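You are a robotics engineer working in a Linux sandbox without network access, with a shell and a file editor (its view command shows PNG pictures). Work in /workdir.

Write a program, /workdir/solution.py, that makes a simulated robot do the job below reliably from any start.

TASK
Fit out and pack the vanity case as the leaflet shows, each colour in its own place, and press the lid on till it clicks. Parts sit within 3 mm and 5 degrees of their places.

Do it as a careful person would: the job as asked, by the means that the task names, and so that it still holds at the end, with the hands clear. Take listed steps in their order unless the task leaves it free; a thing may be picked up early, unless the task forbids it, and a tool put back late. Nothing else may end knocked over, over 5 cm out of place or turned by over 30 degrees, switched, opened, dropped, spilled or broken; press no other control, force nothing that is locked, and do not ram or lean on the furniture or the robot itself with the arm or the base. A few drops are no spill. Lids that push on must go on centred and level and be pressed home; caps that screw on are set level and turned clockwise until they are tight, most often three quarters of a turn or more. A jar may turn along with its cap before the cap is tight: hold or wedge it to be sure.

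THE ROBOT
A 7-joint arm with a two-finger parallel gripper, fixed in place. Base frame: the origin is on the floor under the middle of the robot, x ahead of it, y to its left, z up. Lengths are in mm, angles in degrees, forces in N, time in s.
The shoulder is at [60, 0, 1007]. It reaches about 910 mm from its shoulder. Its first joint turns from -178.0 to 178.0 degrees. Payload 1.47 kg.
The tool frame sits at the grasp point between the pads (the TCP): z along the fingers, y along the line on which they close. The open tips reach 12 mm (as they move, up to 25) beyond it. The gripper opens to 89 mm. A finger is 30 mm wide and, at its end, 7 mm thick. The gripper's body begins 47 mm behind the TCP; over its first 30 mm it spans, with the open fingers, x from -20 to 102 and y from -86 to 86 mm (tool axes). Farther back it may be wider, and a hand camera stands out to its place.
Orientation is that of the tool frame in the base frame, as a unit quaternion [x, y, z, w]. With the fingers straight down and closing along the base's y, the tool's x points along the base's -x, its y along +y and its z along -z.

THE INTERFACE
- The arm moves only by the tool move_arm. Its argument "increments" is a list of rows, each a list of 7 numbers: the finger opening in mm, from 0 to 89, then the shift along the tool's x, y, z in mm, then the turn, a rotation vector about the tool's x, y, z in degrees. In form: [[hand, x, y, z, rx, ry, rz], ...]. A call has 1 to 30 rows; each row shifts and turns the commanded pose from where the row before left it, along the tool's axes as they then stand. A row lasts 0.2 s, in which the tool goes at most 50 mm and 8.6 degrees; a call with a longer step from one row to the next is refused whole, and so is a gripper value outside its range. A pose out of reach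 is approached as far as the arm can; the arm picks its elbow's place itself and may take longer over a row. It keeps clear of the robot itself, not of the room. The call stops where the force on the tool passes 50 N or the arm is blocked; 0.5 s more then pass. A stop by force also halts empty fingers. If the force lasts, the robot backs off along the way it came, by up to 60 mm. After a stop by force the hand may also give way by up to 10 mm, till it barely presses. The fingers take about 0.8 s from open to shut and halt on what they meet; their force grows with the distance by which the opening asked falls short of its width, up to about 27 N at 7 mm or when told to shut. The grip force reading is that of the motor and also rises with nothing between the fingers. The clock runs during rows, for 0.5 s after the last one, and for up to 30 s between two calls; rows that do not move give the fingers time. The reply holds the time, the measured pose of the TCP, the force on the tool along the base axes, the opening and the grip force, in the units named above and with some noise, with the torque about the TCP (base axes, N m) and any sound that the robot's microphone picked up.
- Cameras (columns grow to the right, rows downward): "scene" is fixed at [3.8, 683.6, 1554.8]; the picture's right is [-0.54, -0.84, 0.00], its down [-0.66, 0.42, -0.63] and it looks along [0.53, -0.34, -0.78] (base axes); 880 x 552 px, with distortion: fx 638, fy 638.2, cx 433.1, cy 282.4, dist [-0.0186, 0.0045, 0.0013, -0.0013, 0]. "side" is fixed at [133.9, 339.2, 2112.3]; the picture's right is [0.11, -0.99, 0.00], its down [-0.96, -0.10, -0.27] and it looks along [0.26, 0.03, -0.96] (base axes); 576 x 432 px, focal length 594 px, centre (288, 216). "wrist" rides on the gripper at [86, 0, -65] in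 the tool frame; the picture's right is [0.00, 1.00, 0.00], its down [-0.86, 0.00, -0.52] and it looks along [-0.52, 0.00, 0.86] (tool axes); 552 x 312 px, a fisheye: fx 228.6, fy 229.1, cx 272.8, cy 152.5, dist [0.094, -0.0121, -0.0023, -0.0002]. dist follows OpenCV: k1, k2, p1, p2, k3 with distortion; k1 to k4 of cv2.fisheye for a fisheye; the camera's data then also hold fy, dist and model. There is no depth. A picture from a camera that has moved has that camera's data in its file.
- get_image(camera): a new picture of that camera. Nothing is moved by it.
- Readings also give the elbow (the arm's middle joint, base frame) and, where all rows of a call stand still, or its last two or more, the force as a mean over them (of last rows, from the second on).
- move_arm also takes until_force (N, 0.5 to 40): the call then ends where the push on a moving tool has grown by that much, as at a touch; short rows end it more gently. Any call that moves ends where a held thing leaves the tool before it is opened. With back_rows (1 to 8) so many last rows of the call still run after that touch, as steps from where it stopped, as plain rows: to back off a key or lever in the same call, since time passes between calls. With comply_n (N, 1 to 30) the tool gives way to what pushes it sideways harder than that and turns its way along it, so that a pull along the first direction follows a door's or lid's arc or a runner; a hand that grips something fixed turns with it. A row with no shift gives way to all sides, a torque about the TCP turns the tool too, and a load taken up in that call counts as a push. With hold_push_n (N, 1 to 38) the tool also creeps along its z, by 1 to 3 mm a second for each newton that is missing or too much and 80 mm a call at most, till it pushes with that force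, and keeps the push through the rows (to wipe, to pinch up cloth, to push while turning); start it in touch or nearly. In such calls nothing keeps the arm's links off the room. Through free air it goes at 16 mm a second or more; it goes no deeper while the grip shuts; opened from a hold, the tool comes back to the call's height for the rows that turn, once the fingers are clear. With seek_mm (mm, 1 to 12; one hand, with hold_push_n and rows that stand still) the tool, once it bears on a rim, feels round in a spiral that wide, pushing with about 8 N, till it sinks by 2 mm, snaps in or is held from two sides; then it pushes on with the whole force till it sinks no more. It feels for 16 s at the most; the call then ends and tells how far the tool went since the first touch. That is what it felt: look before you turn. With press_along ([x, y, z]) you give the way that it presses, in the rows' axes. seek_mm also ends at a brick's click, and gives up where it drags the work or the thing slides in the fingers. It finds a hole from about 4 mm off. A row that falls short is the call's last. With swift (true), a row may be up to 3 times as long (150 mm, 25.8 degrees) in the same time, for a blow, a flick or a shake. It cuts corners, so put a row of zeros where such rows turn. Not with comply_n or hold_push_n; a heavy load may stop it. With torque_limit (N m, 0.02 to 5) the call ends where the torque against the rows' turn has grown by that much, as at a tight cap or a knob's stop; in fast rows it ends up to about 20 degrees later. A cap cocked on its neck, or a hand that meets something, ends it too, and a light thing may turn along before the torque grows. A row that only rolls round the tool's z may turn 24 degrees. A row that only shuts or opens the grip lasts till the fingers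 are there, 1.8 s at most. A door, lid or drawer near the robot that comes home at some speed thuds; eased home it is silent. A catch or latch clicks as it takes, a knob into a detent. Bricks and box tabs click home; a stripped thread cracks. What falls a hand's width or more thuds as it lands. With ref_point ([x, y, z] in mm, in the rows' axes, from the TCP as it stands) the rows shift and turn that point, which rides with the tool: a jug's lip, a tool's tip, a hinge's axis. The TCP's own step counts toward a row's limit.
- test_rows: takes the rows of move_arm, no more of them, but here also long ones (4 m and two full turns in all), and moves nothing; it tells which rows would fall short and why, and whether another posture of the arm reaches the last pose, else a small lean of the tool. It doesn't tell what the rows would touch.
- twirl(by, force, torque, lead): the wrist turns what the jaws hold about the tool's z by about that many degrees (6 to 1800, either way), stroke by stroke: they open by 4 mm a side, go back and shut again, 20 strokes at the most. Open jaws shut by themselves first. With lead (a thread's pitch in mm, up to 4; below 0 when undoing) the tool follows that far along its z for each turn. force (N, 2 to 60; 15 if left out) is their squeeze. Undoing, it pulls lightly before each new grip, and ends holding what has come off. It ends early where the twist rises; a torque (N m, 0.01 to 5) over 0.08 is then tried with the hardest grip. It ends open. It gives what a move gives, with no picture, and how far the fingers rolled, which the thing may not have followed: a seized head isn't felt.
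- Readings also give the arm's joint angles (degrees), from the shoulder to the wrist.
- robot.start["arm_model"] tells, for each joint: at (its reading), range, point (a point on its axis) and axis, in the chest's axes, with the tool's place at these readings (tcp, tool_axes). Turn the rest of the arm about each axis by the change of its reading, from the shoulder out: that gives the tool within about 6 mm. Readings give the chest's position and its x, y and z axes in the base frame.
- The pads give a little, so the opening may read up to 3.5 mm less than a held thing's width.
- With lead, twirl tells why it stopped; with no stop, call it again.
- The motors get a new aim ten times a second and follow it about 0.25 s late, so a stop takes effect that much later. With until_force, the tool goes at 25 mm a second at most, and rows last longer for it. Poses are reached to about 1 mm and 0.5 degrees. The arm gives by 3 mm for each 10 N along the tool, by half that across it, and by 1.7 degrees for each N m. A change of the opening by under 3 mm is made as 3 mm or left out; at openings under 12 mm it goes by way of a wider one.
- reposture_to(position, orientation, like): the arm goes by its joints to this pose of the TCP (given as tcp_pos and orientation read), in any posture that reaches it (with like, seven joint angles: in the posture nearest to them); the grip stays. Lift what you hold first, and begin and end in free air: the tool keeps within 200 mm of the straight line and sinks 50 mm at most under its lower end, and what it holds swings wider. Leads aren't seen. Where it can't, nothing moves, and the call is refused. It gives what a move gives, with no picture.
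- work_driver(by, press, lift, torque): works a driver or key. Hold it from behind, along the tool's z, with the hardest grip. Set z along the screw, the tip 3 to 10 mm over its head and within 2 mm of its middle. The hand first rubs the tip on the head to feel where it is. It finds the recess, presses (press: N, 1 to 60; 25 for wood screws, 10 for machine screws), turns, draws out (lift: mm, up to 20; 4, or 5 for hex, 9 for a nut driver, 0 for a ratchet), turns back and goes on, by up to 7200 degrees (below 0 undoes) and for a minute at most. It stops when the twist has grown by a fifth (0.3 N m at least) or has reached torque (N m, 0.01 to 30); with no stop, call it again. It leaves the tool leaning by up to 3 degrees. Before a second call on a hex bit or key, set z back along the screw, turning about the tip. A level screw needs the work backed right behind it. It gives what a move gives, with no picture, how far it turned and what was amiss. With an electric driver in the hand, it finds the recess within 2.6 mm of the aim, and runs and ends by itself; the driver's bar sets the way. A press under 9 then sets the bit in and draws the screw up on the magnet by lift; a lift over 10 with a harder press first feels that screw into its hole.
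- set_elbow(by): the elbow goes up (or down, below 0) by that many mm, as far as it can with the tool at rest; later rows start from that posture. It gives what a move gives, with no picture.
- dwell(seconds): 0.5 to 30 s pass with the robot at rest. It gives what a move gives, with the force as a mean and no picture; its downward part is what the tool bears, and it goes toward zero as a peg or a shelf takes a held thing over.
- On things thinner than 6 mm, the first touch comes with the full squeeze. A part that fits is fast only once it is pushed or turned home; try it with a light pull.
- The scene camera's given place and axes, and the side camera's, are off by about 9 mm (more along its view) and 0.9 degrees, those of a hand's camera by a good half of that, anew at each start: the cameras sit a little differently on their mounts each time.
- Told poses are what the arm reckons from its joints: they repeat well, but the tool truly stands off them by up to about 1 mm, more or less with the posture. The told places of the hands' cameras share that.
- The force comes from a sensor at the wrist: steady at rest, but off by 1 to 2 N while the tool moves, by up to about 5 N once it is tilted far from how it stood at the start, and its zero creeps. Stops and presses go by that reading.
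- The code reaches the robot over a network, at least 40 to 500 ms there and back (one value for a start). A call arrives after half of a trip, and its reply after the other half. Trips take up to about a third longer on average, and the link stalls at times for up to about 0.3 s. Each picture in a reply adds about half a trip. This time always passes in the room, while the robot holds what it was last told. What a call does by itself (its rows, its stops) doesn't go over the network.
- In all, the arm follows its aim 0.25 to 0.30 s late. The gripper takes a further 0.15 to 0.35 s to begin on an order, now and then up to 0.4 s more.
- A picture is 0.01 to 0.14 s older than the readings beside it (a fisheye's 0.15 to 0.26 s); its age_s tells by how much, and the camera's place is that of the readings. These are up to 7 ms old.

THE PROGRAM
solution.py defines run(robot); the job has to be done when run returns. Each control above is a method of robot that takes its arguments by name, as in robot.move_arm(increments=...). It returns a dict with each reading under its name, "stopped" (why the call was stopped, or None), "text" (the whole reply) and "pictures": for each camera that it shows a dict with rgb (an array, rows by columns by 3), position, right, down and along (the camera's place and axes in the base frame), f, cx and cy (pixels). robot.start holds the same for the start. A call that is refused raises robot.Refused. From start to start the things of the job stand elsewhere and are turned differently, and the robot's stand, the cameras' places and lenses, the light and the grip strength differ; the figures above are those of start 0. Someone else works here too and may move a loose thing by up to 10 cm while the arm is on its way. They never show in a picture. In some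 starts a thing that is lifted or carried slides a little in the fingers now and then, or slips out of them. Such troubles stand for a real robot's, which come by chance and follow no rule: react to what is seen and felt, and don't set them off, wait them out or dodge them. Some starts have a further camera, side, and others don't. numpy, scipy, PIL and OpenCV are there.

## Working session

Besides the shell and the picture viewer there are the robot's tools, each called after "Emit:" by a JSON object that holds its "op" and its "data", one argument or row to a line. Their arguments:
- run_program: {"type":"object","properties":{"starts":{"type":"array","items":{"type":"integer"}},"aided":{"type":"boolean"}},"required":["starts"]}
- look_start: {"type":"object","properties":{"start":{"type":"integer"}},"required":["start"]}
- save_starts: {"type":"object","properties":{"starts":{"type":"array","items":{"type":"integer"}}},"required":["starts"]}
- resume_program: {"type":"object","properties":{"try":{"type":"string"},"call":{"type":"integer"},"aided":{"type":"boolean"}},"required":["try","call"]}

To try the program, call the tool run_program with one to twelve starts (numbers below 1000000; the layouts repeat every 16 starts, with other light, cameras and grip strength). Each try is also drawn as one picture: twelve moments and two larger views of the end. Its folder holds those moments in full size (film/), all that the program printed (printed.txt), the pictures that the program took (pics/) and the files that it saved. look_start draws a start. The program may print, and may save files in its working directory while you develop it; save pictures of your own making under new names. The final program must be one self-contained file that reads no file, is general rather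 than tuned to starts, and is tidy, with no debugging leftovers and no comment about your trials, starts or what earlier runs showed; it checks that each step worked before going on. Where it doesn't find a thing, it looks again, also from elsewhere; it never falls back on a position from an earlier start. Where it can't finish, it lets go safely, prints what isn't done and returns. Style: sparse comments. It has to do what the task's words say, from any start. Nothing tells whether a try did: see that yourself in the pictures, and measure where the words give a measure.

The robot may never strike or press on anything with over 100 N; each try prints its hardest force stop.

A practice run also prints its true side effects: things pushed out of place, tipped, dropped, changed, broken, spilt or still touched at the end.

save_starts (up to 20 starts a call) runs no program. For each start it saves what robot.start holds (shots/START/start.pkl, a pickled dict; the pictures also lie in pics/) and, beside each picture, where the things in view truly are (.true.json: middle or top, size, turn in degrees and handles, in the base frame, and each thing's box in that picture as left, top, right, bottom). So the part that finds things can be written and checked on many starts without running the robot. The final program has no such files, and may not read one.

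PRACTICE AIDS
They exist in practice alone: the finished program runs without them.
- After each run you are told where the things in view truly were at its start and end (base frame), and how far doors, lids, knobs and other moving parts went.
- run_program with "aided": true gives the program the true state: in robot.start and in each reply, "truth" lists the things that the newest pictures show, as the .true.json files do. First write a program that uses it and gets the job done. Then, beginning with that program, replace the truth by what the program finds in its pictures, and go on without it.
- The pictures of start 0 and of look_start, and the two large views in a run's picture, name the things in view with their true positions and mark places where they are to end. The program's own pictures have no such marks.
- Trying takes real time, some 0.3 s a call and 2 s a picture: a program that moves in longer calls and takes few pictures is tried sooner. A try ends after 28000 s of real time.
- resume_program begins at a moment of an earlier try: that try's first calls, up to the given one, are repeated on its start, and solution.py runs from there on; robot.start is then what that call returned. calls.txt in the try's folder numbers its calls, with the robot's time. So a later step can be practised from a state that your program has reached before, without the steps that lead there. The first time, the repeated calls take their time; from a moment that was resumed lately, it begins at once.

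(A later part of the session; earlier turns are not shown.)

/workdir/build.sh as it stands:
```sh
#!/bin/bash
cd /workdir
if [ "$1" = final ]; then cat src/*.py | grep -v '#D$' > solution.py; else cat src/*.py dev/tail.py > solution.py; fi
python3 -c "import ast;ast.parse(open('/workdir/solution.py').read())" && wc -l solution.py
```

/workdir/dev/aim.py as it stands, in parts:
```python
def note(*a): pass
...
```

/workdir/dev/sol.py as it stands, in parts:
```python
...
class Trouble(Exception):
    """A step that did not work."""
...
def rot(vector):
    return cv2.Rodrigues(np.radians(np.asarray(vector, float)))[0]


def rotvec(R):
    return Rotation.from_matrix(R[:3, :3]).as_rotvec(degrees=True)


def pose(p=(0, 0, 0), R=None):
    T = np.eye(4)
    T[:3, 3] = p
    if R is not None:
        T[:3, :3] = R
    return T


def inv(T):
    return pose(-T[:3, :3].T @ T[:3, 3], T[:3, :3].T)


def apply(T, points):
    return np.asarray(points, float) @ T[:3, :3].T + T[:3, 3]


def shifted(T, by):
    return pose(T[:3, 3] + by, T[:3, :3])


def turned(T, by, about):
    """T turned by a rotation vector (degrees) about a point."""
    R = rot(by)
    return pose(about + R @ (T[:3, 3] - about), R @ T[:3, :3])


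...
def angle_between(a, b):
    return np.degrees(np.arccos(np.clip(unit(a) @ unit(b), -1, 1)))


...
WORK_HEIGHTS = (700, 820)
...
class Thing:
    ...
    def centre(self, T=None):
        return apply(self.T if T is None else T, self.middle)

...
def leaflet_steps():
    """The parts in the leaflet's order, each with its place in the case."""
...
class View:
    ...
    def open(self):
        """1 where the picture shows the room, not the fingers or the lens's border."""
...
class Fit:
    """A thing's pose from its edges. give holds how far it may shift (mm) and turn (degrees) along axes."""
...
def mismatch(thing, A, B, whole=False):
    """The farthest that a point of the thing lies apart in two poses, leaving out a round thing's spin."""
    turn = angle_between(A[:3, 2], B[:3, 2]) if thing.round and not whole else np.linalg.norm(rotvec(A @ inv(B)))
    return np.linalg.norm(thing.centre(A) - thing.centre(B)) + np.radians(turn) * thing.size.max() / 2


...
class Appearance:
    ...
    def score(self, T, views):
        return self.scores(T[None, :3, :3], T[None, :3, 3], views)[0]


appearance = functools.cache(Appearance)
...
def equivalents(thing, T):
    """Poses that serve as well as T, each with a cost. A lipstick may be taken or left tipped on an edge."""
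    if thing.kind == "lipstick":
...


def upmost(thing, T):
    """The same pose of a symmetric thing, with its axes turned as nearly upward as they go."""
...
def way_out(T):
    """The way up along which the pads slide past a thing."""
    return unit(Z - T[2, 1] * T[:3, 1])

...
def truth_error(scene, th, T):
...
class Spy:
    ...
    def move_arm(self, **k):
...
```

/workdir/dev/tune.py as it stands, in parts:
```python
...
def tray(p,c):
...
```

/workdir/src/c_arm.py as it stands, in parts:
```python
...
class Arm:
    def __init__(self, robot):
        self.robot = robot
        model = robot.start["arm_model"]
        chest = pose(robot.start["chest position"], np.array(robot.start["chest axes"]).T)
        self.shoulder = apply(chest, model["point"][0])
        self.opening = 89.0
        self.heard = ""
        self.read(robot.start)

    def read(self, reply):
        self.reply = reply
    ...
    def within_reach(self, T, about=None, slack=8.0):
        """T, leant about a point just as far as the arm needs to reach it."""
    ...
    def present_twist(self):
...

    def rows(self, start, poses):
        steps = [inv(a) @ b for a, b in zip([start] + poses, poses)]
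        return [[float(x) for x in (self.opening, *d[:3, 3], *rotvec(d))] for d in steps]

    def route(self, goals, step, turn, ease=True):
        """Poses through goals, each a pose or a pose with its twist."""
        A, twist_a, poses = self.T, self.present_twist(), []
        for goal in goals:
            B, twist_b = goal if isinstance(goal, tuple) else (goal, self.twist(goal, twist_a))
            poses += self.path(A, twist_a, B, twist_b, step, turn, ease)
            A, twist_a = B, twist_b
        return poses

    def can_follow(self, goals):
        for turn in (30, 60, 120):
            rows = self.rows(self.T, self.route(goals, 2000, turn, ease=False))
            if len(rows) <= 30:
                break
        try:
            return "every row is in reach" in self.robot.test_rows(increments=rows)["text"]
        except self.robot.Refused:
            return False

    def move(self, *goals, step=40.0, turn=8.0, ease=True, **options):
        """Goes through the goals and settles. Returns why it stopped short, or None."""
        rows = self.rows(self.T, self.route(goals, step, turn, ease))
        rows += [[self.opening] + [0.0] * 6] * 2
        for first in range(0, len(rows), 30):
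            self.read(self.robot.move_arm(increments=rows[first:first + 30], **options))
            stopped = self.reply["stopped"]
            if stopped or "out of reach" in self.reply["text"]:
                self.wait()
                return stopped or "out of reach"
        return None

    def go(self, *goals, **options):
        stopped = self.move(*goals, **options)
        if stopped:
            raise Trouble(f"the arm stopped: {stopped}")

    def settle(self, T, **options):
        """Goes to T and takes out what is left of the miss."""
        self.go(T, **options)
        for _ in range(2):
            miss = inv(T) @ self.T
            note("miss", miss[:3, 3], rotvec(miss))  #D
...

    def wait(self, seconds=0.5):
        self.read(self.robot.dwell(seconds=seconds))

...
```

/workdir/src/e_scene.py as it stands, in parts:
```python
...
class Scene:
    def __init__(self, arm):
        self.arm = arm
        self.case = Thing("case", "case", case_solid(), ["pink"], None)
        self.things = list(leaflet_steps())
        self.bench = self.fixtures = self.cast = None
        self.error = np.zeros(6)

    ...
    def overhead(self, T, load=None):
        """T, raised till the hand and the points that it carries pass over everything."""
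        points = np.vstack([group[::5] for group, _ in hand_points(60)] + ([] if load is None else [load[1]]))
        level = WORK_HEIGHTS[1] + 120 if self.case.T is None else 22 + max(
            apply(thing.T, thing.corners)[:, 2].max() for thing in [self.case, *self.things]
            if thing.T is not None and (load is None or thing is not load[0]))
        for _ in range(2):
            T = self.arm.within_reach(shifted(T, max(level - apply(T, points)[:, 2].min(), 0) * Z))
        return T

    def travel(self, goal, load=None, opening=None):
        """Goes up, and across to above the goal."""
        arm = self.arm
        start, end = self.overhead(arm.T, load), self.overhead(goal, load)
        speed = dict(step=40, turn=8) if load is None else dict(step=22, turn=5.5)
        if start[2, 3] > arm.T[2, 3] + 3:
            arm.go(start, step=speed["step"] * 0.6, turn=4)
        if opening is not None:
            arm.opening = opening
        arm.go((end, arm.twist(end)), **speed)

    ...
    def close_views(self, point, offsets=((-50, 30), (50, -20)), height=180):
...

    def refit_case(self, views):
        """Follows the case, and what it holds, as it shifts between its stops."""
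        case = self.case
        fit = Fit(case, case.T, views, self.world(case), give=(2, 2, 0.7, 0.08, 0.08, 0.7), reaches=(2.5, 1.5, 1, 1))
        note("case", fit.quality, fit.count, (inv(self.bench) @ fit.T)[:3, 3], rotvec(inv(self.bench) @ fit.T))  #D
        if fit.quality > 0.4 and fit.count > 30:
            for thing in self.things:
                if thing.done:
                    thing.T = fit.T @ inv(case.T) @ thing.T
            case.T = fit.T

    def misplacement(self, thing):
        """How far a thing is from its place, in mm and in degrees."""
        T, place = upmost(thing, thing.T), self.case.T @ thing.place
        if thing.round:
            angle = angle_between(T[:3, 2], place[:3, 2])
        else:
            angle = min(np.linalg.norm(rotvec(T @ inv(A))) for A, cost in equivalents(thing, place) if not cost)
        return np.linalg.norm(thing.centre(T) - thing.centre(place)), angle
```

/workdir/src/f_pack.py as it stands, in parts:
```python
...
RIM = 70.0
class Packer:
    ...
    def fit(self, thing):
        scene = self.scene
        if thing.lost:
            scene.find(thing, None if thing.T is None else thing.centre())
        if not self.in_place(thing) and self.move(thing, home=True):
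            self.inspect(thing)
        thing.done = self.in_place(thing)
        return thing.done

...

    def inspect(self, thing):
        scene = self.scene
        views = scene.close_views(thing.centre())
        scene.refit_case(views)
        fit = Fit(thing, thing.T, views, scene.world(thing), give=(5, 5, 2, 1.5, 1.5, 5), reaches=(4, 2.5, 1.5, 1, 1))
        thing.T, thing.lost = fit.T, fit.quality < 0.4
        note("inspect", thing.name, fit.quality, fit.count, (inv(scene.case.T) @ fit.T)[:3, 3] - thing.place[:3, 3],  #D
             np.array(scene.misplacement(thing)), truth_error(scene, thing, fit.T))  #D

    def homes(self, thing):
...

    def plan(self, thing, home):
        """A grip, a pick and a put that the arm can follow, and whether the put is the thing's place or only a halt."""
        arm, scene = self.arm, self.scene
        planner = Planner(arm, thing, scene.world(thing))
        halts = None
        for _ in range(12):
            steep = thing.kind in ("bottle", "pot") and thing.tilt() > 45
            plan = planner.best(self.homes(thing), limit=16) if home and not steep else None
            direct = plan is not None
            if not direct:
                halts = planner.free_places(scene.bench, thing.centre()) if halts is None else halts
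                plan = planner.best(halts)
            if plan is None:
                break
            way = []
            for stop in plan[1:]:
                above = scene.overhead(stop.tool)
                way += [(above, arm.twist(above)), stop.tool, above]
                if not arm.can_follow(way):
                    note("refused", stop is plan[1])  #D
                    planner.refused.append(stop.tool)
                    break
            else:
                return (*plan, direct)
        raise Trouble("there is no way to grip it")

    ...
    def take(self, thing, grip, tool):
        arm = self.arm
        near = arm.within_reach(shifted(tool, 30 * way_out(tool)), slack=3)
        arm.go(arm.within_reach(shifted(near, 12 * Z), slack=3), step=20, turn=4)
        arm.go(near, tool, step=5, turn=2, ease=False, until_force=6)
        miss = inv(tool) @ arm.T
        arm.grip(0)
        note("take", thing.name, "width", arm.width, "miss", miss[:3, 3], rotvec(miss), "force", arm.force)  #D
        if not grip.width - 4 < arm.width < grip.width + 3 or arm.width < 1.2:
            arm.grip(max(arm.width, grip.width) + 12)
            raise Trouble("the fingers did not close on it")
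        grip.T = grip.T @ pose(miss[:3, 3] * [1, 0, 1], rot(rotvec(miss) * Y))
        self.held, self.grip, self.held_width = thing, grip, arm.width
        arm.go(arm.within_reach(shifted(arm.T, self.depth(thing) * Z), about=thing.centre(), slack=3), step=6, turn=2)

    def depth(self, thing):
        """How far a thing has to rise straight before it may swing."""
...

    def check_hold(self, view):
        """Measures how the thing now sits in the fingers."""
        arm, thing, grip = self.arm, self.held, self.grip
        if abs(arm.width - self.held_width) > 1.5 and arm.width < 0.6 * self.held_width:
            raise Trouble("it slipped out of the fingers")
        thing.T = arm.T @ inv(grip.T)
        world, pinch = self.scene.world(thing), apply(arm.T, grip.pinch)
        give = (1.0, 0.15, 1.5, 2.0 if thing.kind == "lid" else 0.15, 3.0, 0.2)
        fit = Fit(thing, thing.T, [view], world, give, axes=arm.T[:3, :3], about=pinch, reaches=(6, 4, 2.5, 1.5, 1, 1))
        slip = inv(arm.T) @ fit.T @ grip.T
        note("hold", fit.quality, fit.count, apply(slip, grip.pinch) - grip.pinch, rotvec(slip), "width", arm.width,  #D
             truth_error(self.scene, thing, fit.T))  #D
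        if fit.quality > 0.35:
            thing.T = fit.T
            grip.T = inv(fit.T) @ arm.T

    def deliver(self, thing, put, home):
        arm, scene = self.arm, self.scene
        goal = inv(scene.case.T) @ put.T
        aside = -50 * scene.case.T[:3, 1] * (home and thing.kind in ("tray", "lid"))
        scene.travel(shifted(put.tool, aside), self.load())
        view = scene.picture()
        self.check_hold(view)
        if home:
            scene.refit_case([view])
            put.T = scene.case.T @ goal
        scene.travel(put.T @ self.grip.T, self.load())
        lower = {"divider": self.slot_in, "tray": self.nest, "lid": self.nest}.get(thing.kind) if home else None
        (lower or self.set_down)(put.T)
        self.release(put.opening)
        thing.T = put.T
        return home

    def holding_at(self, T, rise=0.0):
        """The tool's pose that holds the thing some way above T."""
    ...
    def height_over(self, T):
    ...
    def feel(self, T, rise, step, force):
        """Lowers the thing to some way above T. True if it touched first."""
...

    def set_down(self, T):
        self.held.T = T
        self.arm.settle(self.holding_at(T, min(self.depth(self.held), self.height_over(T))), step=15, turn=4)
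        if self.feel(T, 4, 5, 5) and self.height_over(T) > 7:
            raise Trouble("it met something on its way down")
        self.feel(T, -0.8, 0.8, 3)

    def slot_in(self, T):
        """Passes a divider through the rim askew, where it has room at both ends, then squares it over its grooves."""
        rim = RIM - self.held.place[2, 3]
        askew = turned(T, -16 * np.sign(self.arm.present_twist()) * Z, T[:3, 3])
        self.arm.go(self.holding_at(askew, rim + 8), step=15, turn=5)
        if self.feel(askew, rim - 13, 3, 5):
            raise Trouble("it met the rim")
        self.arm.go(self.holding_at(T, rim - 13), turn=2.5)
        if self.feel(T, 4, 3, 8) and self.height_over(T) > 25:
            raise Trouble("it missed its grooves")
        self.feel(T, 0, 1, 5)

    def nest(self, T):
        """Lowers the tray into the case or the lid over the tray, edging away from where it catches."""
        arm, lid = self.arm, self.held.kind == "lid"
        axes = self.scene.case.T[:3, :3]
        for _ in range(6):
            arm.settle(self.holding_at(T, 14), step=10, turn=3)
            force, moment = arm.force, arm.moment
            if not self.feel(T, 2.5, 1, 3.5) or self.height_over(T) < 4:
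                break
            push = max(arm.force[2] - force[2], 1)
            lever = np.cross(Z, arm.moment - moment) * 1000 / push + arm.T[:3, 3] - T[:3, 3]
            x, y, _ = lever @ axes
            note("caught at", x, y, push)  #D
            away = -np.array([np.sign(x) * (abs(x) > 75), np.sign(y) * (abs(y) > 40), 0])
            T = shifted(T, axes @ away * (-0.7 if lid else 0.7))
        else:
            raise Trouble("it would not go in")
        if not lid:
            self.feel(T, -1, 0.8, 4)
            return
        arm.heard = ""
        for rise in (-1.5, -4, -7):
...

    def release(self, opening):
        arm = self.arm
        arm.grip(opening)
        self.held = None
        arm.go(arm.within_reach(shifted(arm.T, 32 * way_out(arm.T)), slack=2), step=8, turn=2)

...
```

```bash
cd /workdir && export OMP_NUM_THREADS=1 && python3 - <<'E'
def edit(p,*pairs):
    s=open(p).read()
    for a,b in zip(pairs[::2],pairs[1::2]):
        assert s.count(a)==1,(p,a,s.count(a))
        s=s.replace(a,b)
    open(p,'w').write(s)
def between(p,a,b,new):
    s=open(p).read(); i=s.index(a); j=s.index(b,i) if b else len(s); open(p,'w').write(s[:i]+new+s[j:])
open('dev/ed.py','w').write('''def edit(p,*pairs):
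    p='/workdir/src/'+p; s=open(p).read()
    for a,b in zip(pairs[::2],pairs[1::2]):
        assert s.count(a)==1,(p,a,s.count(a))
        s=s.replace(a,b)
    open(p,'w').write(s)
def between(p,a,b,new):
    p='/workdir/src/'+p; s=open(p).read(); i=s.index(a); j=s.index(b,i) if b else len(s); open(p,'w').write(s[:i]+new+s[j:])
''')
E
cd dev && python3 - <<'E'
from ed import *
edit('c_arm.py','''        self.read(robot.start)
''','''        self.read(robot.start)
        self.aim = self.T
''','''A, twist_a, poses = self.T, self.present_twist(), []''','''A, twist_a, poses = self.aim, self.present_twist(), []''',
'''rows = self.rows(self.T, self.route(goals, 2000, turn, ease=False))''','''rows = self.rows(self.route(goals, 2000, turn, ease=False))''',
'''    def rows(self, start, poses):
        steps = [inv(a) @ b for a, b in zip([start] + poses, poses)]''','''    def rows(self, poses):
        steps = [inv(a) @ b for a, b in zip([self.aim] + poses, poses)]''')
between('c_arm.py','    def move(self','    def wait(','''    def move(self, *goals, step=40.0, turn=8.0, ease=True, **options):
        """Goes through the goals and comes to rest. Returns why it stopped short, or None."""
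        poses = self.route(goals, step, turn, ease)
        rows = self.rows(poses + poses[-1:] * 2)
        for first in range(0, len(rows), 30):
            self.read(self.robot.move_arm(increments=rows[first:first + 30], **options))
            stopped = self.reply["stopped"] or ("out of reach" if "out of reach" in self.reply["text"] else None)
            if stopped:
                self.wait()
                self.aim = self.T
                return stopped
        miss = inv(poses[-1]) @ self.T
        share = 1.0 if np.linalg.norm(miss[:3, 3]) > 6 else 0.25
        self.aim = poses[-1] @ pose(share * miss[:3, 3], rot(share * rotvec(miss)))
        return None

    def go(self, *goals, **options):
        stopped = self.move(*goals, **options)
        if stopped:
            raise Trouble(f"the arm stopped: {stopped}")

''')
edit('e_scene.py','''level = WORK_HEIGHTS[1] + 120 if self.case.T is None else 22 + max(''','''level = WORK_HEIGHTS[1] + 120 if self.case.T is None else (20 if load is None else 30) + max(''',
'''start, end = self.overhead(arm.T, load), self.overhead(goal, load)''','''start, end = self.overhead(arm.aim, load), self.overhead(goal, load)''',
'''if start[2, 3] > arm.T[2, 3] + 3:''','''if start[2, 3] > arm.aim[2, 3] + 3:''')
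between('e_scene.py','    def refit_case','',"""    def refit_case(self, views):
        \"\"\"Follows the case and all that it holds as it shifts between its stops; by the tray, once that is in.\"\"\"
        guide = self.tray if self.tray.done else self.case
        fit = Fit(guide, guide.T, views, self.world(guide), give=(2, 2, 0.7, 0.08, 0.08, 0.7), reaches=(2.5, 1.5, 1, 1))
        if fit.quality > 0.4 and fit.count > 30:
            shift = fit.T @ inv(guide.T)
            for thing in [self.case, *(thing for thing in self.things if thing.done)]:
                thing.T = shift @ thing.T
        note("case", fit.quality, fit.count, (inv(self.bench) @ self.case.T)[:3, 3], rotvec(inv(self.bench) @ self.case.T))  #D

    def home(self, thing):
        \"\"\"A thing's place, which follows the tray's play for what lies on it, and half of that for the lid.\"\"\"
        T = self.case.T
        if self.tray.done and thing is not self.tray:
            play = inv(T) @ self.tray.T @ inv(self.tray.place)
            share = 0.5 if thing.kind == "lid" else 1.0
            T = T @ pose(share * play[:3, 3] * [1, 1, 0], rot(share * rotvec(play) * Z))
        return T @ thing.place

    def misplacement(self, thing):
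        \"\"\"How far a thing is from its place, in mm and in degrees.\"\"\"
        T, place = upmost(thing, thing.T), self.home(thing)
        if thing.round:
            angle = angle_between(T[:3, 2], place[:3, 2])
        else:
            angle = min(np.linalg.norm(rotvec(T @ inv(A))) for A, cost in equivalents(thing, place) if not cost)
        return np.linalg.norm(thing.centre(T) - thing.centre(place)), angle

    def inspect(self, thing):
        \"\"\"Measures where a thing that was just put into the case has come to lie.\"\"\"
        views = self.close_views(thing.centre())
        self.refit_case(views)
        world = self.world(thing)
        start = min((T for T, cost in equivalents(thing, self.home(thing)) if not cost),
                    key=lambda T: mismatch(thing, T, thing.T, whole=True))
        give = {"divider": (3, 3, 3, 0.1, 2, 2), "tray": (3, 3, 3, 1.5, 1.5, 2), "lid": (3, 3, 3, 1.5, 1.5, 2)}.get(
            thing.kind, (5, 5, 0.2, 0.1, 0.1, 5))
        seated = Fit(thing, start, views, world, give, axes=start[:3, :3])
        loose = Fit(thing, start, views, world, give=(10, 10, 10, 10, 10, 10), reaches=(6, 4, 2.5, 1.5, 1, 1))
        fit = loose if loose.quality > seated.quality + 0.15 and mismatch(thing, loose.T, seated.T) > 4 else seated
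        thing.T, thing.lost = fit.T, fit.quality < 0.3
        note("inspect", thing.name, seated.quality, loose.quality, mismatch(thing, loose.T, seated.T), fit.count,  #D
             (inv(self.home(thing)) @ fit.T)[:3, 3], np.array(self.misplacement(thing)), truth_error(self, thing, fit.T))  #D
""")
edit('e_scene.py','''        self.things = list(leaflet_steps())
''','''        self.things = list(leaflet_steps())
        self.tray = next(thing for thing in self.things if thing.kind == "tray")
''')
between('f_pack.py','    def inspect(','    def plan(','')
edit('f_pack.py','self.inspect(thing)','scene.inspect(thing)','planner.best(self.homes(thing), limit=16)','planner.best(equivalents(thing, scene.home(thing)), limit=16)',
'shifted(arm.T, self.depth(thing) * Z)','shifted(arm.aim, self.depth(thing) * Z)')
between('f_pack.py','    def check_hold','    def deliver','''    def check_hold(self, view):
        """Measures how the thing sits in the fingers, in case it has slid or swung."""
        arm, thing, grip = self.arm, self.held, self.grip
        if arm.width < 0.6 * self.held_width:
            raise Trouble("it slipped out of the fingers")
        thing.T = arm.T @ inv(grip.T)
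        world, pinch, large = self.scene.world(thing), apply(arm.T, grip.pinch), thing.kind in ("tray", "lid")
        give = (1.0, 0.15, 2.5, 2.0 if thing.kind == "lid" else 0.3, 3.0, 0.2)

        def fit_from(drop, swung):
            start = shifted(turned(thing.T, swung * arm.T[:3, 1], pinch), -drop * way_out(arm.T))
            fit = Fit(thing, start, [view], world, give, axes=arm.T[:3, :3], about=pinch, reaches=(4, 2.5, 1.5, 1, 1))
            fit.merit = fit.quality + appearance(thing).score(fit.T, [view]) / 2
            return fit

        first = fit_from(0, 0)
        fits = [fit_from(drop, swung) for drop in (0, 6, 12, 18) for swung in (0, -10, 10) if drop or swung]
        best = max([first] + [fit for fit in fits if fit.merit > first.merit + 0.15], key=lambda fit: fit.merit)
        slip = inv(arm.T) @ best.T @ grip.T
        shift, swung = apply(slip, grip.pinch) - grip.pinch, rotvec(slip)
        note("hold", thing.name, first.merit, best.merit, best.quality, best.count, shift, swung, "width", arm.width, self.held_width,  #D
             "nominal", truth_error(self.scene, thing, thing.T))  #D
        if best.quality > 0.35 and (large or np.linalg.norm(shift) > 3 or np.linalg.norm(swung) > 6):
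            thing.T = best.T
            grip.T = inv(best.T) @ arm.T

''')
edit('f_pack.py','''lower = {"divider": self.slot_in, "tray": self.nest, "lid": self.nest}.get(thing.kind) if home else None''',
'''lower = {"divider": self.slot_in, "tray": self.nest, "lid": self.close_case}.get(thing.kind) if home else None''')
between('f_pack.py','    def set_down','    def release','''    def set_down(self, T):
        self.held.T = T
        self.arm.go(self.holding_at(T, min(self.depth(self.held) + 10, self.height_over(T))), step=15, turn=4)
        if not self.feel(T, 4, 4, 4):
            self.feel(T, -1, 0.8, 3)
        elif self.height_over(T) > 24:
            raise Trouble("it met something on its way down")

    def slot_in(self, T):
        """Passes a divider through the rim askew, where it has room at both ends, then squares it over its grooves."""
        rim = RIM - self.held.place[2, 3]
        askew = turned(T, -16 * np.sign(self.arm.present_twist()) * Z, T[:3, 3])
        self.arm.go(self.holding_at(askew, self.height_over(T)), turn=5)
        if self.feel(askew, rim - 8, 4, 5):
            raise Trouble("it met the rim")
        self.arm.go(self.holding_at(T, rim - 8), turn=2.5)
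        if self.feel(T, 4, 3, 8) and self.height_over(T) > 25:
            raise Trouble("it missed its grooves")
        self.feel(T, 0, 1, 5)

    def nest(self, T):
        """Lowers the tray into the case or the lid over the tray, edging away from where it catches."""
        arm, axes = self.arm, self.scene.case.T[:3, :3]
        for _ in range(6):
            arm.go(self.holding_at(T, 14), step=10, turn=3)
            force, moment = arm.force, arm.moment
            if not self.feel(T, -1, 1, 3.5) or self.height_over(T) < 3.5:
                return T
            arm.go(shifted(arm.aim, -2 * Z), step=1)
            push = max(arm.force[2] - force[2], 1)
            x, y, _ = (np.cross(Z, arm.moment - moment) * 1000 / push + arm.T[:3, 3] - T[:3, 3]) @ axes
            note("caught at", x, y, push)  #D
            toward = np.array([np.sign(x) * (abs(x) > 75), np.sign(y) * (abs(y) > 40), 0])
            arm.go(self.holding_at(T, 14), step=5)
            T = shifted(T, axes @ toward * (0.8 if self.held.kind == "lid" else -0.8))
        raise Trouble("it would not go in")

    def close_case(self, T):
        self.arm.heard = ""
        T = self.nest(T)
        for rise in (-2, -5, -8):
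            self.feel(T, rise, 0.8, 15)
            if "snap" in self.arm.heard:
                return
        raise Trouble("it did not click")

''')
edit('f_pack.py','''        arm.grip(opening)
        self.held = None
        arm.go(arm.within_reach(shifted(arm.T, 32''','''        arm.grip(opening)
        self.held = None
        arm.go(arm.within_reach(shifted(arm.aim, 32''')
E
cd .. && ./build.sh
```

```text
1671 solution.py
```

Emit:
{"op": "run_program", "data": {
  "starts": [32,37,38,41],
  "aided": true
}}

```text
start 32: the program ran to its end; ended at 1162 s after 520 calls; force stops 0; side effects: none; picture: runs/013_start32/film.png
truly, at the start (base frame, mm): long divider middle [549.0, 336.0, 778.0], turned -45.0 degrees; short divider middle [465.0, 363.0, 778.0], turned -45.0 degrees; short divider middle [576.0, 253.0, 778.0], turned -45.0 degrees; red mini polish bottle middle [344.0, 457.0, 785.0], turned -35.0 degrees; purple mini polish bottle middle [301.0, 584.0, 785.0], turned 46.0 degrees; teal mini polish bottle middle [366.0, 559.0, 785.0], turned 15.0 degrees; green travel pot middle [465.0, 283.0, 782.0], turned -152.0 degrees; blue travel pot middle [235.0, 503.0, 782.0], turned 58.0 degrees; yellow travel pot middle [402.0, 337.0, 782.0], turned 87.0 degrees; lift-out tray middle [473.0, 617.0, 775.0], turned -45.0 degrees; black square lipstick middle [648.0, 131.0, 768.0], turned -47.0 degrees; orange square lipstick middle [688.0, 210.0, 768.0], turned 3.0 degrees; silver square lipstick middle [582.0, 109.0, 750.0], turned -61.0 degrees; bronzer compact middle [742.0, 56.0, 766.0], turned 39.0 degrees; vanity case lid middle [829.0, 261.0, 793.0], turned -45.0 degrees
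truly, at the end (base frame, mm): long divider middle [634.0, 423.0, 783.0], turned -45.0 degrees; short divider middle [609.0, 448.0, 783.0], turned 45.0 degrees; short divider middle [659.0, 398.0, 783.0], turned 45.0 degrees; red mini polish bottle middle [610.0, 497.0, 790.0], turned 57.0 degrees; purple mini polish bottle middle [658.0, 448.0, 790.0], turned 91.0 degrees; teal mini polish bottle middle [707.0, 399.0, 790.0], turned 33.0 degrees; green travel pot middle [560.0, 448.0, 787.0], turned -52.0 degrees; blue travel pot middle [609.0, 398.0, 787.0], turned 52.0 degrees; yellow travel pot middle [659.0, 349.0, 787.0], turned 102.0 degrees; lift-out tray middle [633.0, 422.0, 837.0], turned -45.0 degrees; black square lipstick middle [629.0, 487.0, 834.0], turned -46.0 degrees; orange square lipstick middle [596.0, 460.0, 834.0], turned -45.0 degrees; silver square lipstick middle [567.0, 428.0, 834.0], turned -45.0 degrees; bronzer compact middle [742.0, 56.0, 766.0], turned 39.0 degrees; vanity case lid middle [830.0, 261.0, 793.0], turned -45.0 degrees; vanity case middle [634.0, 423.0, 793.0], turned -45.0 degrees
right short divider: it missed its grooves
tray: the fingers did not close on it
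black lipstick: it has moved
black lipstick: there is no way to grip it
Stopped: the black lipstick could not be put in its place
Not done: black lipstick, compact, lid

start 37: the program ran to its end; ended at 1181 s after 573 calls; force stops 0; side effects: none; picture: runs/013_start37/film.png
truly, at the start (base frame, mm): long divider middle [443.0, 160.0, 778.0], turned -45.0 degrees; short divider middle [359.0, 187.0, 778.0], turned -45.0 degrees; short divider middle [470.0, 76.0, 778.0], turned -45.0 degrees; red mini polish bottle middle [293.0, 184.0, 785.0], turned 39.0 degrees; purple mini polish bottle middle [357.0, 97.0, 785.0], turned 31.0 degrees; teal mini polish bottle middle [298.0, 337.0, 785.0], turned 38.0 degrees; green travel pot middle [259.0, 252.0, 782.0], turned -45.0 degrees; blue travel pot middle [332.0, 266.0, 782.0], turned 127.0 degrees; yellow travel pot middle [209.0, 301.0, 782.0], turned -45.0 degrees; lift-out tray middle [367.0, 440.0, 775.0], turned -45.0 degrees; black square lipstick middle [481.0, -42.0, 766.0], turned 61.0 degrees; orange square lipstick middle [612.0, 25.0, 768.0], turned -43.0 degrees; silver square lipstick middle [554.0, -62.0, 768.0], turned 74.0 degrees; bronzer compact middle [594.0, -144.0, 766.0], turned -68.0 degrees; vanity case lid middle [762.0, 41.0, 793.0], turned -37.0 degrees; vanity case middle [528.0, 245.0, 793.0], turned -45.0 degrees
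truly, at the end (base frame, mm): long divider middle [517.0, 234.0, 787.0], turned -46.0 degrees; short divider middle [493.0, 259.0, 787.0], turned 44.0 degrees; short divider middle [456.0, 32.0, 778.0], turned -45.0 degrees; red mini polish bottle middle [293.0, 184.0, 785.0], turned 39.0 degrees; purple mini polish bottle middle [357.0, 97.0, 785.0], turned 31.0 degrees; teal mini polish bottle middle [298.0, 337.0, 785.0], turned 38.0 degrees; green travel pot middle [259.0, 252.0, 782.0], turned -45.0 degrees; blue travel pot middle [332.0, 266.0, 782.0], turned 127.0 degrees; yellow travel pot middle [209.0, 301.0, 782.0], turned -45.0 degrees; lift-out tray middle [367.0, 440.0, 775.0], turned -45.0 degrees; black square lipstick middle [626.0, -54.0, 768.0], turned -45.0 degrees; orange square lipstick middle [612.0, 25.0, 768.0], turned -43.0 degrees; silver square lipstick middle [554.0, -62.0, 768.0], turned 74.0 degrees; bronzer compact middle [594.0, -144.0, 766.0], turned -68.0 degrees; vanity case lid middle [762.0, 41.0, 793.0], turned -37.0 degrees; vanity case work board middle [485.0, 202.0, 755.0], turned -45.0 degrees
long divider: it missed its grooves
long divider: it missed its grooves
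right short divider: it missed its grooves
right short divider: it missed its grooves
right short divider: it missed its grooves
right short divider: it has moved
right short divider: it missed its grooves
right short divider: it missed its grooves
right short divider: it missed its grooves
right short divider: it missed its grooves
Stopped: the right short divider could not be put in its place
Not done: right short divider, red bottle, purple bottle, teal bottle, green pot, blue pot, yellow pot, tray, silver lipstick, orange lipstick, black lipstick, compact, lid

start 38: the program ran to its end; ended at 1035 s after 509 calls; force stops 0; side effects: none; picture: runs/013_start38/film.png
truly, at the start (base frame, mm): long divider middle [372.0, 230.0, 778.0], turned -45.0 degrees; short divider middle [289.0, 257.0, 778.0], turned -45.0 degrees; short divider middle [399.0, 147.0, 778.0], turned -45.0 degrees; red mini polish bottle middle [20.0, 407.0, 767.0], turned -92.0 degrees; purple mini polish bottle middle [100.0, 373.0, 785.0], turned -167.0 degrees; teal mini polish bottle middle [186.0, 415.0, 785.0], turned 164.0 degrees; green travel pot middle [219.0, 264.0, 782.0], turned -46.0 degrees; blue travel pot middle [44.0, 483.0, 759.0], turned -136.0 degrees; yellow travel pot middle [296.0, 172.0, 782.0], turned -18.0 degrees; lift-out tray middle [296.0, 511.0, 775.0], turned -45.0 degrees; black square lipstick middle [356.0, 106.0, 768.0], turned -145.0 degrees; orange square lipstick middle [548.0, 52.0, 768.0], turned 65.0 degrees; silver square lipstick middle [541.0, -134.0, 750.0], turned 136.0 degrees; bronzer compact middle [597.0, -9.0, 766.0], turned -160.0 degrees; vanity case lid middle [752.0, 123.0, 789.0], turned -133.0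 degrees; vanity case middle [457.0, 315.0, 793.0], turned -45.0 degrees
truly, at the end (base frame, mm): long divider middle [458.0, 316.0, 783.0], turned -45.0 degrees; short divider middle [434.0, 340.0, 783.0], turned -135.0 degrees; short divider middle [483.0, 291.0, 783.0], turned 45.0 degrees; red mini polish bottle middle [433.0, 390.0, 790.0], turned -168.0 degrees; purple mini polish bottle middle [482.0, 341.0, 790.0], turned -165.0 degrees; teal mini polish bottle middle [531.0, 292.0, 790.0], turned 73.0 degrees; green travel pot middle [383.0, 341.0, 787.0], turned -168.0 degrees; blue travel pot middle [433.0, 292.0, 787.0], turned 117.0 degrees; yellow travel pot middle [481.0, 242.0, 787.0], turned -43.0 degrees; lift-out tray middle [459.0, 316.0, 837.0], turned -45.0 degrees; black square lipstick middle [356.0, 106.0, 768.0], turned -145.0 degrees; orange square lipstick middle [548.0, 52.0, 768.0], turned 65.0 degrees; silver square lipstick middle [395.0, 323.0, 834.0], turned -45.0 degrees; bronzer compact middle [597.0, -9.0, 766.0], turned -160.0 degrees; vanity case lid middle [752.0, 123.0, 789.0], turned -133.0 degrees; vanity case work board middle [414.0, 273.0, 755.0], turned -45.0 degrees
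purple bottle: the fingers did not close on it
silver lipstick: the arm stopped: stopped in row 10: the force on the tool changed by as much as was asked; the commanded pose now lies on the row's line, as far along as the tool got
Stopped: the silver lipstick could not be put in its place
Not done: silver lipstick, orange lipstick, black lipstick, compact, lid

start 41: the program ran to its end; ended at 1114 s after 542 calls; force stops 0; side effects: none; picture: runs/013_start41/film.png
truly, at the start (base frame, mm): long divider middle [549.0, 195.0, 778.0], turned -45.0 degrees; short divider middle [465.0, 222.0, 778.0], turned -45.0 degrees; short divider middle [576.0, 112.0, 778.0], turned -45.0 degrees; red mini polish bottle middle [413.0, 218.0, 785.0], turned 64.0 degrees; purple mini polish bottle middle [477.0, 132.0, 785.0], turned -135.0 degrees; teal mini polish bottle middle [297.0, 295.0, 785.0], turned -176.0 degrees; green travel pot middle [257.0, 482.0, 759.0], turned -134.0 degrees; blue travel pot middle [189.0, 417.0, 759.0], turned 46.0 degrees; yellow travel pot middle [406.0, 346.0, 782.0], turned 10.0 degrees; lift-out tray middle [473.0, 476.0, 775.0], turned -45.0 degrees; black square lipstick middle [614.0, -12.0, 768.0], turned 49.0 degrees; orange square lipstick middle [675.0, -133.0, 750.0], turned -42.0 degrees; silver square lipstick middle [720.0, 44.0, 768.0], turned 134.0 degrees; bronzer compact middle [533.0, 65.0, 766.0], turned -10.0 degrees; vanity case lid middle [829.0, 119.0, 793.0], turned -45.0 degrees; vanity case work board middle [591.0, 237.0, 755.0], turned -45.0 degrees
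truly, at the end (base frame, mm): long divider middle [633.0, 279.0, 783.0], turned -45.0 degrees; short divider middle [609.0, 304.0, 783.0], turned 45.0 degrees; short divider middle [658.0, 254.0, 783.0], turned 45.0 degrees; red mini polish bottle middle [607.0, 354.0, 790.0], turned 111.0 degrees; purple mini polish bottle middle [659.0, 304.0, 790.0], turned -148.0 degrees; teal mini polish bottle middle [708.0, 255.0, 790.0], turned -66.0 degrees; green travel pot middle [559.0, 305.0, 787.0], turned -86.0 degrees; blue travel pot middle [609.0, 255.0, 787.0], turned -150.0 degrees; yellow travel pot middle [655.0, 203.0, 787.0], turned -62.0 degrees; lift-out tray middle [473.0, 476.0, 775.0], turned -45.0 degrees; black square lipstick middle [614.0, -12.0, 768.0], turned 49.0 degrees; orange square lipstick middle [675.0, -133.0, 750.0], turned -42.0 degrees; silver square lipstick middle [720.0, 44.0, 768.0], turned 134.0 degrees; bronzer compact middle [533.0, 65.0, 766.0], turned -10.0 degrees; vanity case lid middle [829.0, 119.0, 793.0], turned -45.0 degrees; vanity case work board middle [591.0, 237.0, 755.0], turned -45.0 degrees
long divider: the arm stopped: stopped in row 7: the held thing left the tool; the commanded pose is now the measured one
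right short divider: it missed its grooves
green pot: the arm stopped: stopped in row 5: the held thing left the tool; the commanded pose is now the measured one
yellow pot: there is no way to grip it
yellow pot: there is no way to grip it
yellow pot: there is no way to grip it
yellow pot: there is no way to grip it
yellow pot: there is no way to grip it
Stopped: the yellow pot could not be put in its place
Not done: yellow pot, tray, silver lipstick, orange lipstick, black lipstick, compact, lid
```

```bash
cd /workdir && grep -h "hold \|inspect\|PRINT\|REPLY\|caught\|refused" runs/013_start32/notes.txt | grep -v "in place" | cut -c1-200; tail -1 runs/013_start32/notes.txt; echo; grep -A42 "plan long" runs/013_start37/notes.txt | grep -v "recheck\|plan " | head -44 | cut -c1-200
```

```text
  97.1 p12  hold long divider 1.24 1.24 0.62 34 [ 0.32 -0.16 -0.86] [-0.07  0.78 -0.28] width 2.90 2.90 nominal err [ 0.8 -0.2  0.1] yaw -0 tilt 2
 130.3 p14  inspect long divider 0.63 0.73 10.59 273 [0.33 0.54 0.12] [0.65 0.07] err [0.7 1.  1. ] yaw -0 tilt 0
 155.2 p16  hold left short divider 1.43 1.43 0.68 36 [-0.01  0.04 -1.16] [0.03 1.39 0.12] width 2.90 2.90 nominal err [-0.1 -0.7  1.2] yaw 1 tilt 0
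 186.3 p18  inspect left short divider 0.89 0.91 1.06 190 [ 0.48 -0.01  0.41] [0.66 0.14] err [0.  0.9 1.3] yaw -0 tilt 0
 211.0 p20  hold right short divider 1.29 1.29 0.56 36 [-0.01  0.08 -0.68] [0.05 0.85 0.17] width 2.90 2.90 nominal err [-0.1 -0.1  0.8] yaw -0 tilt 0
 226.8 p20  PRINT right short divider: it missed its grooves
 239.6 p21  hold right short divider 1.09 1.09 0.54 36 [-0.05 -0.19 -1.31] [-0.13  1.25 -0.31] width 2.90 2.90 nominal err [-1.   0.   1.3] yaw 0 tilt 0
 289.5 p25  hold right short divider 1.36 1.36 0.65 36 [-0.01 -0.06 -1.68] [-0.04  2.28 -0.09] width 2.90 2.90 nominal err [-0.3 -0.1  1.1] yaw -0 tilt 0
 320.6 p27  inspect right short divider 0.90 0.90 1.71 190 [0.09 0.31 0.26] [0.42 0.23] err [-0.9  0.6  1.3] yaw 0 tilt 0
 344.7 p29  hold red bottle 0.92 0.92 0.58 27 [0.7  0.   0.27] [0.   2.02 0.  ] width 16.30 16.30 nominal err [-0.3  0.5  0.8] yaw 18 tilt 1
 370.6 p31  inspect red bottle 0.59 0.60 2.29 137 [0.44 0.87 0.01] [0.98 0.01] err [-0.7  0.7  0.5] yaw 18 tilt 0
 394.5 p33  hold purple bottle 0.75 0.75 0.47 26 [ 0.52 -0.02  0.47] [0.   2.18 0.  ] width 16.00 16.00 nominal err [-0.   0.5  0.2] yaw -46 tilt 1
 419.0 p35  inspect purple bottle 0.65 0.67 1.94 137 [-0.34  0.49  0.03] [0.45 0.01] err [0.  1.2 0.3] yaw -46 tilt 0
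 442.8 p37  hold teal bottle 0.86 0.86 0.48 27 [ 0.31 -0.02  0.1 ] [0.  1.7 0. ] width 16.30 16.30 nominal err [-0.4  0.5  1.1] yaw -33 tilt 1
 468.5 p39  inspect teal bottle 0.68 0.68 1.70 137 [-1.03  0.34  0.  ] [1.03 0.01] err [-0.   1.   0.8] yaw -33 tilt 0
 492.9 p41  hold green pot 1.26 1.26 0.59 181 [-0.58  0.1   1.95] [-0.09  0.75  0.  ] width 39.50 39.50 nominal err [-1.1  1.1  2.8] yaw 142 tilt 0
 518.8 p43  inspect green pot 0.56 0.60 0.91 229 [0.02 0.56 0.16] [0.55 0.  ] err [-0.3  0.5  1. ] yaw 142 tilt 0
 543.5 p45  hold blue pot 1.14 1.14 0.48 178 [-0.53 -0.19  0.44] [ 0.26 -0.22  0.  ] width 40.10 40.10 nominal err [0.2 1.1 1.3] yaw -52 tilt 0
 569.5 p47  inspect blue pot 0.55 0.60 1.41 228 [-0.5   0.33  0.11] [0.56 0.  ] err [-1.1  1.1  0.9] yaw -52 tilt 0
 592.9 p49  hold yellow pot 1.14 1.14 0.48 178 [-0.08 -0.2   0.33] [0.25 1.11 0.  ] width 39.50 39.50 nominal err [0.1 0.5 1.2] yaw -103 tilt 2
 619.1 p51  inspect yellow pot 0.57 0.60 1.12 228 [-0.52  0.98  0.11] [1.05 0.01] err [-0.8  0.9  0.6] yaw -100 tilt 0
 634.3 p52  PRINT tray: the fingers did not close on it
 669.0 p56  hold tray 1.34 1.34 0.67 450 [-0.47 -0.09  0.59] [ 0.03 -0.   -0.07] width 8.00 8.00 nominal err [-0.5  2.2  1.6] yaw 0 tilt 0
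 690.3 p58  inspect tray 0.82 0.82 0.00 1024 [-0.78 -1.08  1.27] [1.81 0.25] err [-0.9  1.5  1.1] yaw 0 tilt 0
 719.1 p60  hold silver lipstick 0.86 0.86 0.36 121 [ 0.51 -0.    0.94] [-0.04  0.91  0.01] width 20.30 20.30 nominal err [-0.8  1.6  3.2] yaw -0 tilt 77
 742.2 p62  inspect silver lipstick 0.39 0.48 5.73 355 [-0.04  1.64  0.02] [1.64 0.62] err [-1.5  0.7 -0.6] yaw -1 tilt 90
 766.0 p64  hold orange lipstick 1.32 1.32 0.70 119 [-0.41 -0.21  0.35] [ 0.01  0.58 -0.17] width 19.90 19.90 nominal err [0.8 0.4 1.6] yaw -0 tilt 2
 789.0 p66  inspect orange lipstick 0.51 0.67 4.17 368 [-0.02  0.06  2.45] [2.5  2.71] err [-0.5  0.5  1.9] yaw 1 tilt 0
 809.5 p68  hold orange lipstick 1.26 1.26 0.64 120 [-0.19 -0.08  1.31] [-0.09 -0.54 -0.05] width 19.90 19.90 nominal err [0.4 0.6 3.2] yaw -0 tilt 1
 832.1 p70  inspect orange lipstick 0.56 0.64 3.38 347 [-1.43 -0.46  0.17] [1.51 0.12] err [-0.6  0.2  0.1] yaw 0 tilt 0
 858.4 p72  hold black lipstick 1.29 1.29 0.70 110 [ 0.11 -0.12  0.02] [-0.05  0.57 -0.1 ] width 19.90 19.90 nominal err [-0.9 -0.3  0.8] yaw -0 tilt 9
 881.9 p74  inspect black lipstick 0.50 0.39 7.06 144 [ 1.27  1.54 -0.01] [2.08 0.93] err [-0.8  4.9  2.7] yaw 1 tilt 0
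 905.1 p76  hold black lipstick 0.82 0.82 0.31 123 [0.31 0.03 1.77] [0.05 0.75 0.  ] width 20.30 20.30 nominal err [-1.   1.6  4.4] yaw 0 tilt 11
 944.1 p78  hold black lipstick 0.88 0.88 0.40 118 [ 0.26  0.02 -0.34] [-0.01  0.72  0.01] width 19.90 19.90 nominal err [-0.4 -0.5  1. ] yaw 0 tilt 12
 967.4 p80  inspect black lipstick 0.50 0.43 7.58 142 [2.66 1.35 0.01] [3.11 0.23] err [-0.   5.5  2.7] yaw 1 tilt 0
 990.9 p82  hold black lipstick 0.78 0.78 0.29 124 [0.17 0.03 1.84] [0.05 0.42 0.  ] width 20.30 20.30 nominal err [-1.5  1.7  3.8] yaw -0 tilt 12
1027.9 p84  hold black lipstick 1.12 1.12 0.51 116 [ 0.15  0.19 -0.38] [-0.02  0.39  0.15] width 19.90 19.90 nominal err [-0.9 -0.1  0.6] yaw -0 tilt 11
1051.9 p86  inspect black lipstick 0.48 0.42 11.86 141 [ 2.75  1.55 -0.01] [3.29 0.45] err [-0.7  5.   2.7] yaw 2 tilt 0
1075.5 p88  hold black lipstick 0.77 0.77 0.29 124 [0.27 0.02 2.19] [ 0.06  0.33 -0.01] width 20.30 20.30 nominal err [-1.1  1.1  4.8] yaw 0 tilt 11
1114.7 p90  hold black lipstick 0.97 0.97 0.40 121 [ 0.63  0.09 -0.48] [-0.    0.41  0.06] width 19.90 19.90 nominal err [ 0.4 -0.5  0.8] yaw -0 tilt 12
1138.4 p92  inspect black lipstick 0.35 0.48 6.63 142 [2.18 0.99 0.01] [2.5 4.6] err [-0.5  3.7  2.7] yaw 6 tilt 0
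1150.2 p95  PRINT black lipstick: it has moved
1150.2 p95  PRINT black lipstick: there is no way to grip it
1158.4 p95  PRINT Stopped: the black lipstick could not be put in its place
1162.3 p95  PRINT Not done: black lipstick, compact, lid
cpu 80

 117.6 p13  take long divider width 2.70 miss [0.85 0.16 0.13] [ 0.08 -0.23 -0.09] force [0.2 0.9 0.2]
 125.6 p14  hold long divider 0.02 0.41 0.16 31 [-0.41  0.12 18.75] [ -0.11 -11.15   0.15] width 2.70 2.70 nominal err [-1.1  0.4 -0.2] yaw 1 tilt 0
 125.6 p14  case 0.84 180 [-0.05 -0.38  0.21] [ 0.    0.   -0.07]
 132.7 p14  feel 57.00 None height 56.64 force [-0.2  0.5 -0.1] [-0.09 -0.02  0.  ]
 140.3 p14  feel 4 None height 4.94 force [ 0.3  0.8 -0.2] [-0.07 -0.03  0.02]
 142.3 p14  feel 0 None height 0.44 force [-0.3  0.6  0. ] [-0.07 -0.04  0.01]
 154.6 p16  case 0.77 377 [ 0.28 -0.78  0.12] [-0.01  0.   -0.01]
 154.6 p16  inspect long divider 0.62 0.86 12.46 206 [0.46 3.64 0.14] [1.71 5.68] err [-0.7  1.5 -0.3] yaw 0 tilt 0
 165.8 p17  take long divider width 3.50 miss [ 0.05 -0.07 -0.39] [0.07 0.26 0.01] force [1.1 1.6 1.4]
 173.8 p18  hold long divider -0.00 0.43 0.17 31 [-0.4   0.12 18.72] [ -0.11 -11.2    0.15] width 2.70 3.50 nominal err [-0.3  0.6 -0.6] yaw -0 tilt 1
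 173.8 p18  case 0.84 180 [0.17 0.34 0.27] [-0.01 -0.   -0.21]
 181.0 p18  feel 57.00 None height 57.36 force [-0.5  0.   0.2] [-0.02 -0.08  0.01]
 188.6 p18  feel 4 None height 4.56 force [-0.3  0.1  0. ] [-0.01 -0.09  0.04]
 190.6 p18  feel 0 None height 1.06 force [0.1 0.3 0.6] [ 0.01 -0.11 -0.07]
 203.2 p20  case 0.76 371 [ 0.34 -0.2   0.14] [-0.01 -0.01 -0.42]
 203.2 p20  inspect long divider 0.62 0.87 11.06 206 [ 0.24 -3.68  0.4 ] [1.95 5.08] err [-0.2 -2.2 -0. ] yaw -0 tilt 0
 214.6 p21  take long divider width 3.50 miss [ 0.49  0.15 -0.55] [-0.1  -0.06 -0.01] force [ 1.5  2.5 -0.1]
 222.3 p22  hold long divider -0.02 0.24 0.05 31 [-0.23  0.06 18.44] [ -0.06 -10.67   0.08] width 2.70 3.50 nominal err [ 0.1  0.8 -0.8] yaw -0 tilt 0
 222.3 p22  case 0.85 183 [-0.87 -1.24  0.23] [-0.01  0.   -0.05]
 229.7 p22  feel 57.00 None height 56.74 force [-0.2  0.5  0.2] [-0.09 -0.03  0.01]
 237.4 p22  feel 4 None height 5.24 force [ 2.9 -0.2  0.8] [ 0.01 -0.03  0.02]
 239.4 p22  feel 0 None height 1.44 force [3.9 0.9 1.6] [-0.04 -0.08  0.02]
 253.0 p24  case 0.77 376 [-0.58 -0.75  0.22] [-0.03  0.02  0.02]
 253.0 p24  inspect long divider 0.61 0.85 11.22 208 [ 0.02 -3.74  0.24] [1.95 5.16] err [ 0.1 -2.7 -0.1] yaw 0 tilt 0
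 264.3 p25  take long divider width 3.50 miss [0.18 0.46 0.59] [-0.02  0.01 -0.12] force [3.1 3.4 0.5]
 272.3 p26  hold long divider -0.01 -0.01 0.03 26 [ 0.07 -0.    0.29] [-0.   -0.33 -0.  ] width 2.70 3.50 nominal err [ 0.4 -0.1 -0.3] yaw 0 tilt 0
 272.3 p26  case 0.85 180 [-0.85 -1.41  0.47] [-0.02  0.02 -0.05]
 279.6 p26  feel 57.00 None height 57.05 force [-0.5  0.4  0.1] [-0.07 -0.07  0.  ]
 287.2 p26  feel 4 None height 4.45 force [2.5 1.8 1. ] [-0.02 -0.1  -0.02]
 289.2 p26  feel 0 None height 2.15 force [3.4 3.3 1.3] [ 0.04 -0.11 -0.05]
 302.8 p28  case 0.76 377 [-0.59 -0.81  0.19] [-0.03 -0.02  0.04]
 302.8 p28  inspect long divider 0.62 0.86 12.19 207 [-0.2   3.62  0.15] [1.68 5.61] err [-0.1  0.8 -0.3] yaw 0 tilt 0
 314.1 p29  take long divider width 3.50 miss [-0.06 -0.07 -0.  ] [-0.23  0.03  0.29] force [1.1 1.  1.4]
 322.1 p30  hold long divider -0.02 0.34 0.12 31 [-0.36  0.09 18.63] [ -0.09 -10.97   0.12] width 2.70 3.50 nominal err [1.4 0.1 0.1] yaw 0 tilt 0
 322.1 p30  case 0.85 182 [-0.5  -0.09  0.41] [-0.03 -0.03 -0.05]
 329.4 p30  feel 57.00 None height 56.31 force [-0.4  0.1  0.1] [-0.04 -0.07  0.  ]
 337.0 p30  feel 4 None height 5.41 force [ 3.2 -0.9  0.9] [-0.06 -0.06  0.07]
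 339.0 p30  feel 0 None height 0.51 force [ 3.2 -1.   1.3] [-0.04 -0.07  0.03]
 351.5 p32  case 0.76 375 [-0.47 -0.2   0.09] [-0.04 -0.06 -0.19]
 351.5 p32  inspect long divider 0.62 0.85 11.60 206 [0.11 3.32 0.64] [1.57 5.34] err [0.3 1.2 0.1] yaw -0 tilt 0
 363.0 p33  take long divider width 3.50 miss [-0.47  0.06 -0.3 ] [0.18 0.21 0.06] force [1.4 1.4 1. ]
 371.0 p34  hold long divider 0.01 0.42 0.17 31 [-0.26  0.12 18.69] [ -0.11 -11.14   0.15] width 2.70 3.50 nominal err [1.  0.2 0. ] yaw -0 tilt 1
 371.0 p34  case 0.84 182 [-0.46  0.19  0.34] [-0.03 -0.05 -0.3 ]
 378.1 p34  feel 57.00 None height 56.79 force [-0.2  0.1  0.1] [-0.03 -0.05  0.01]
```

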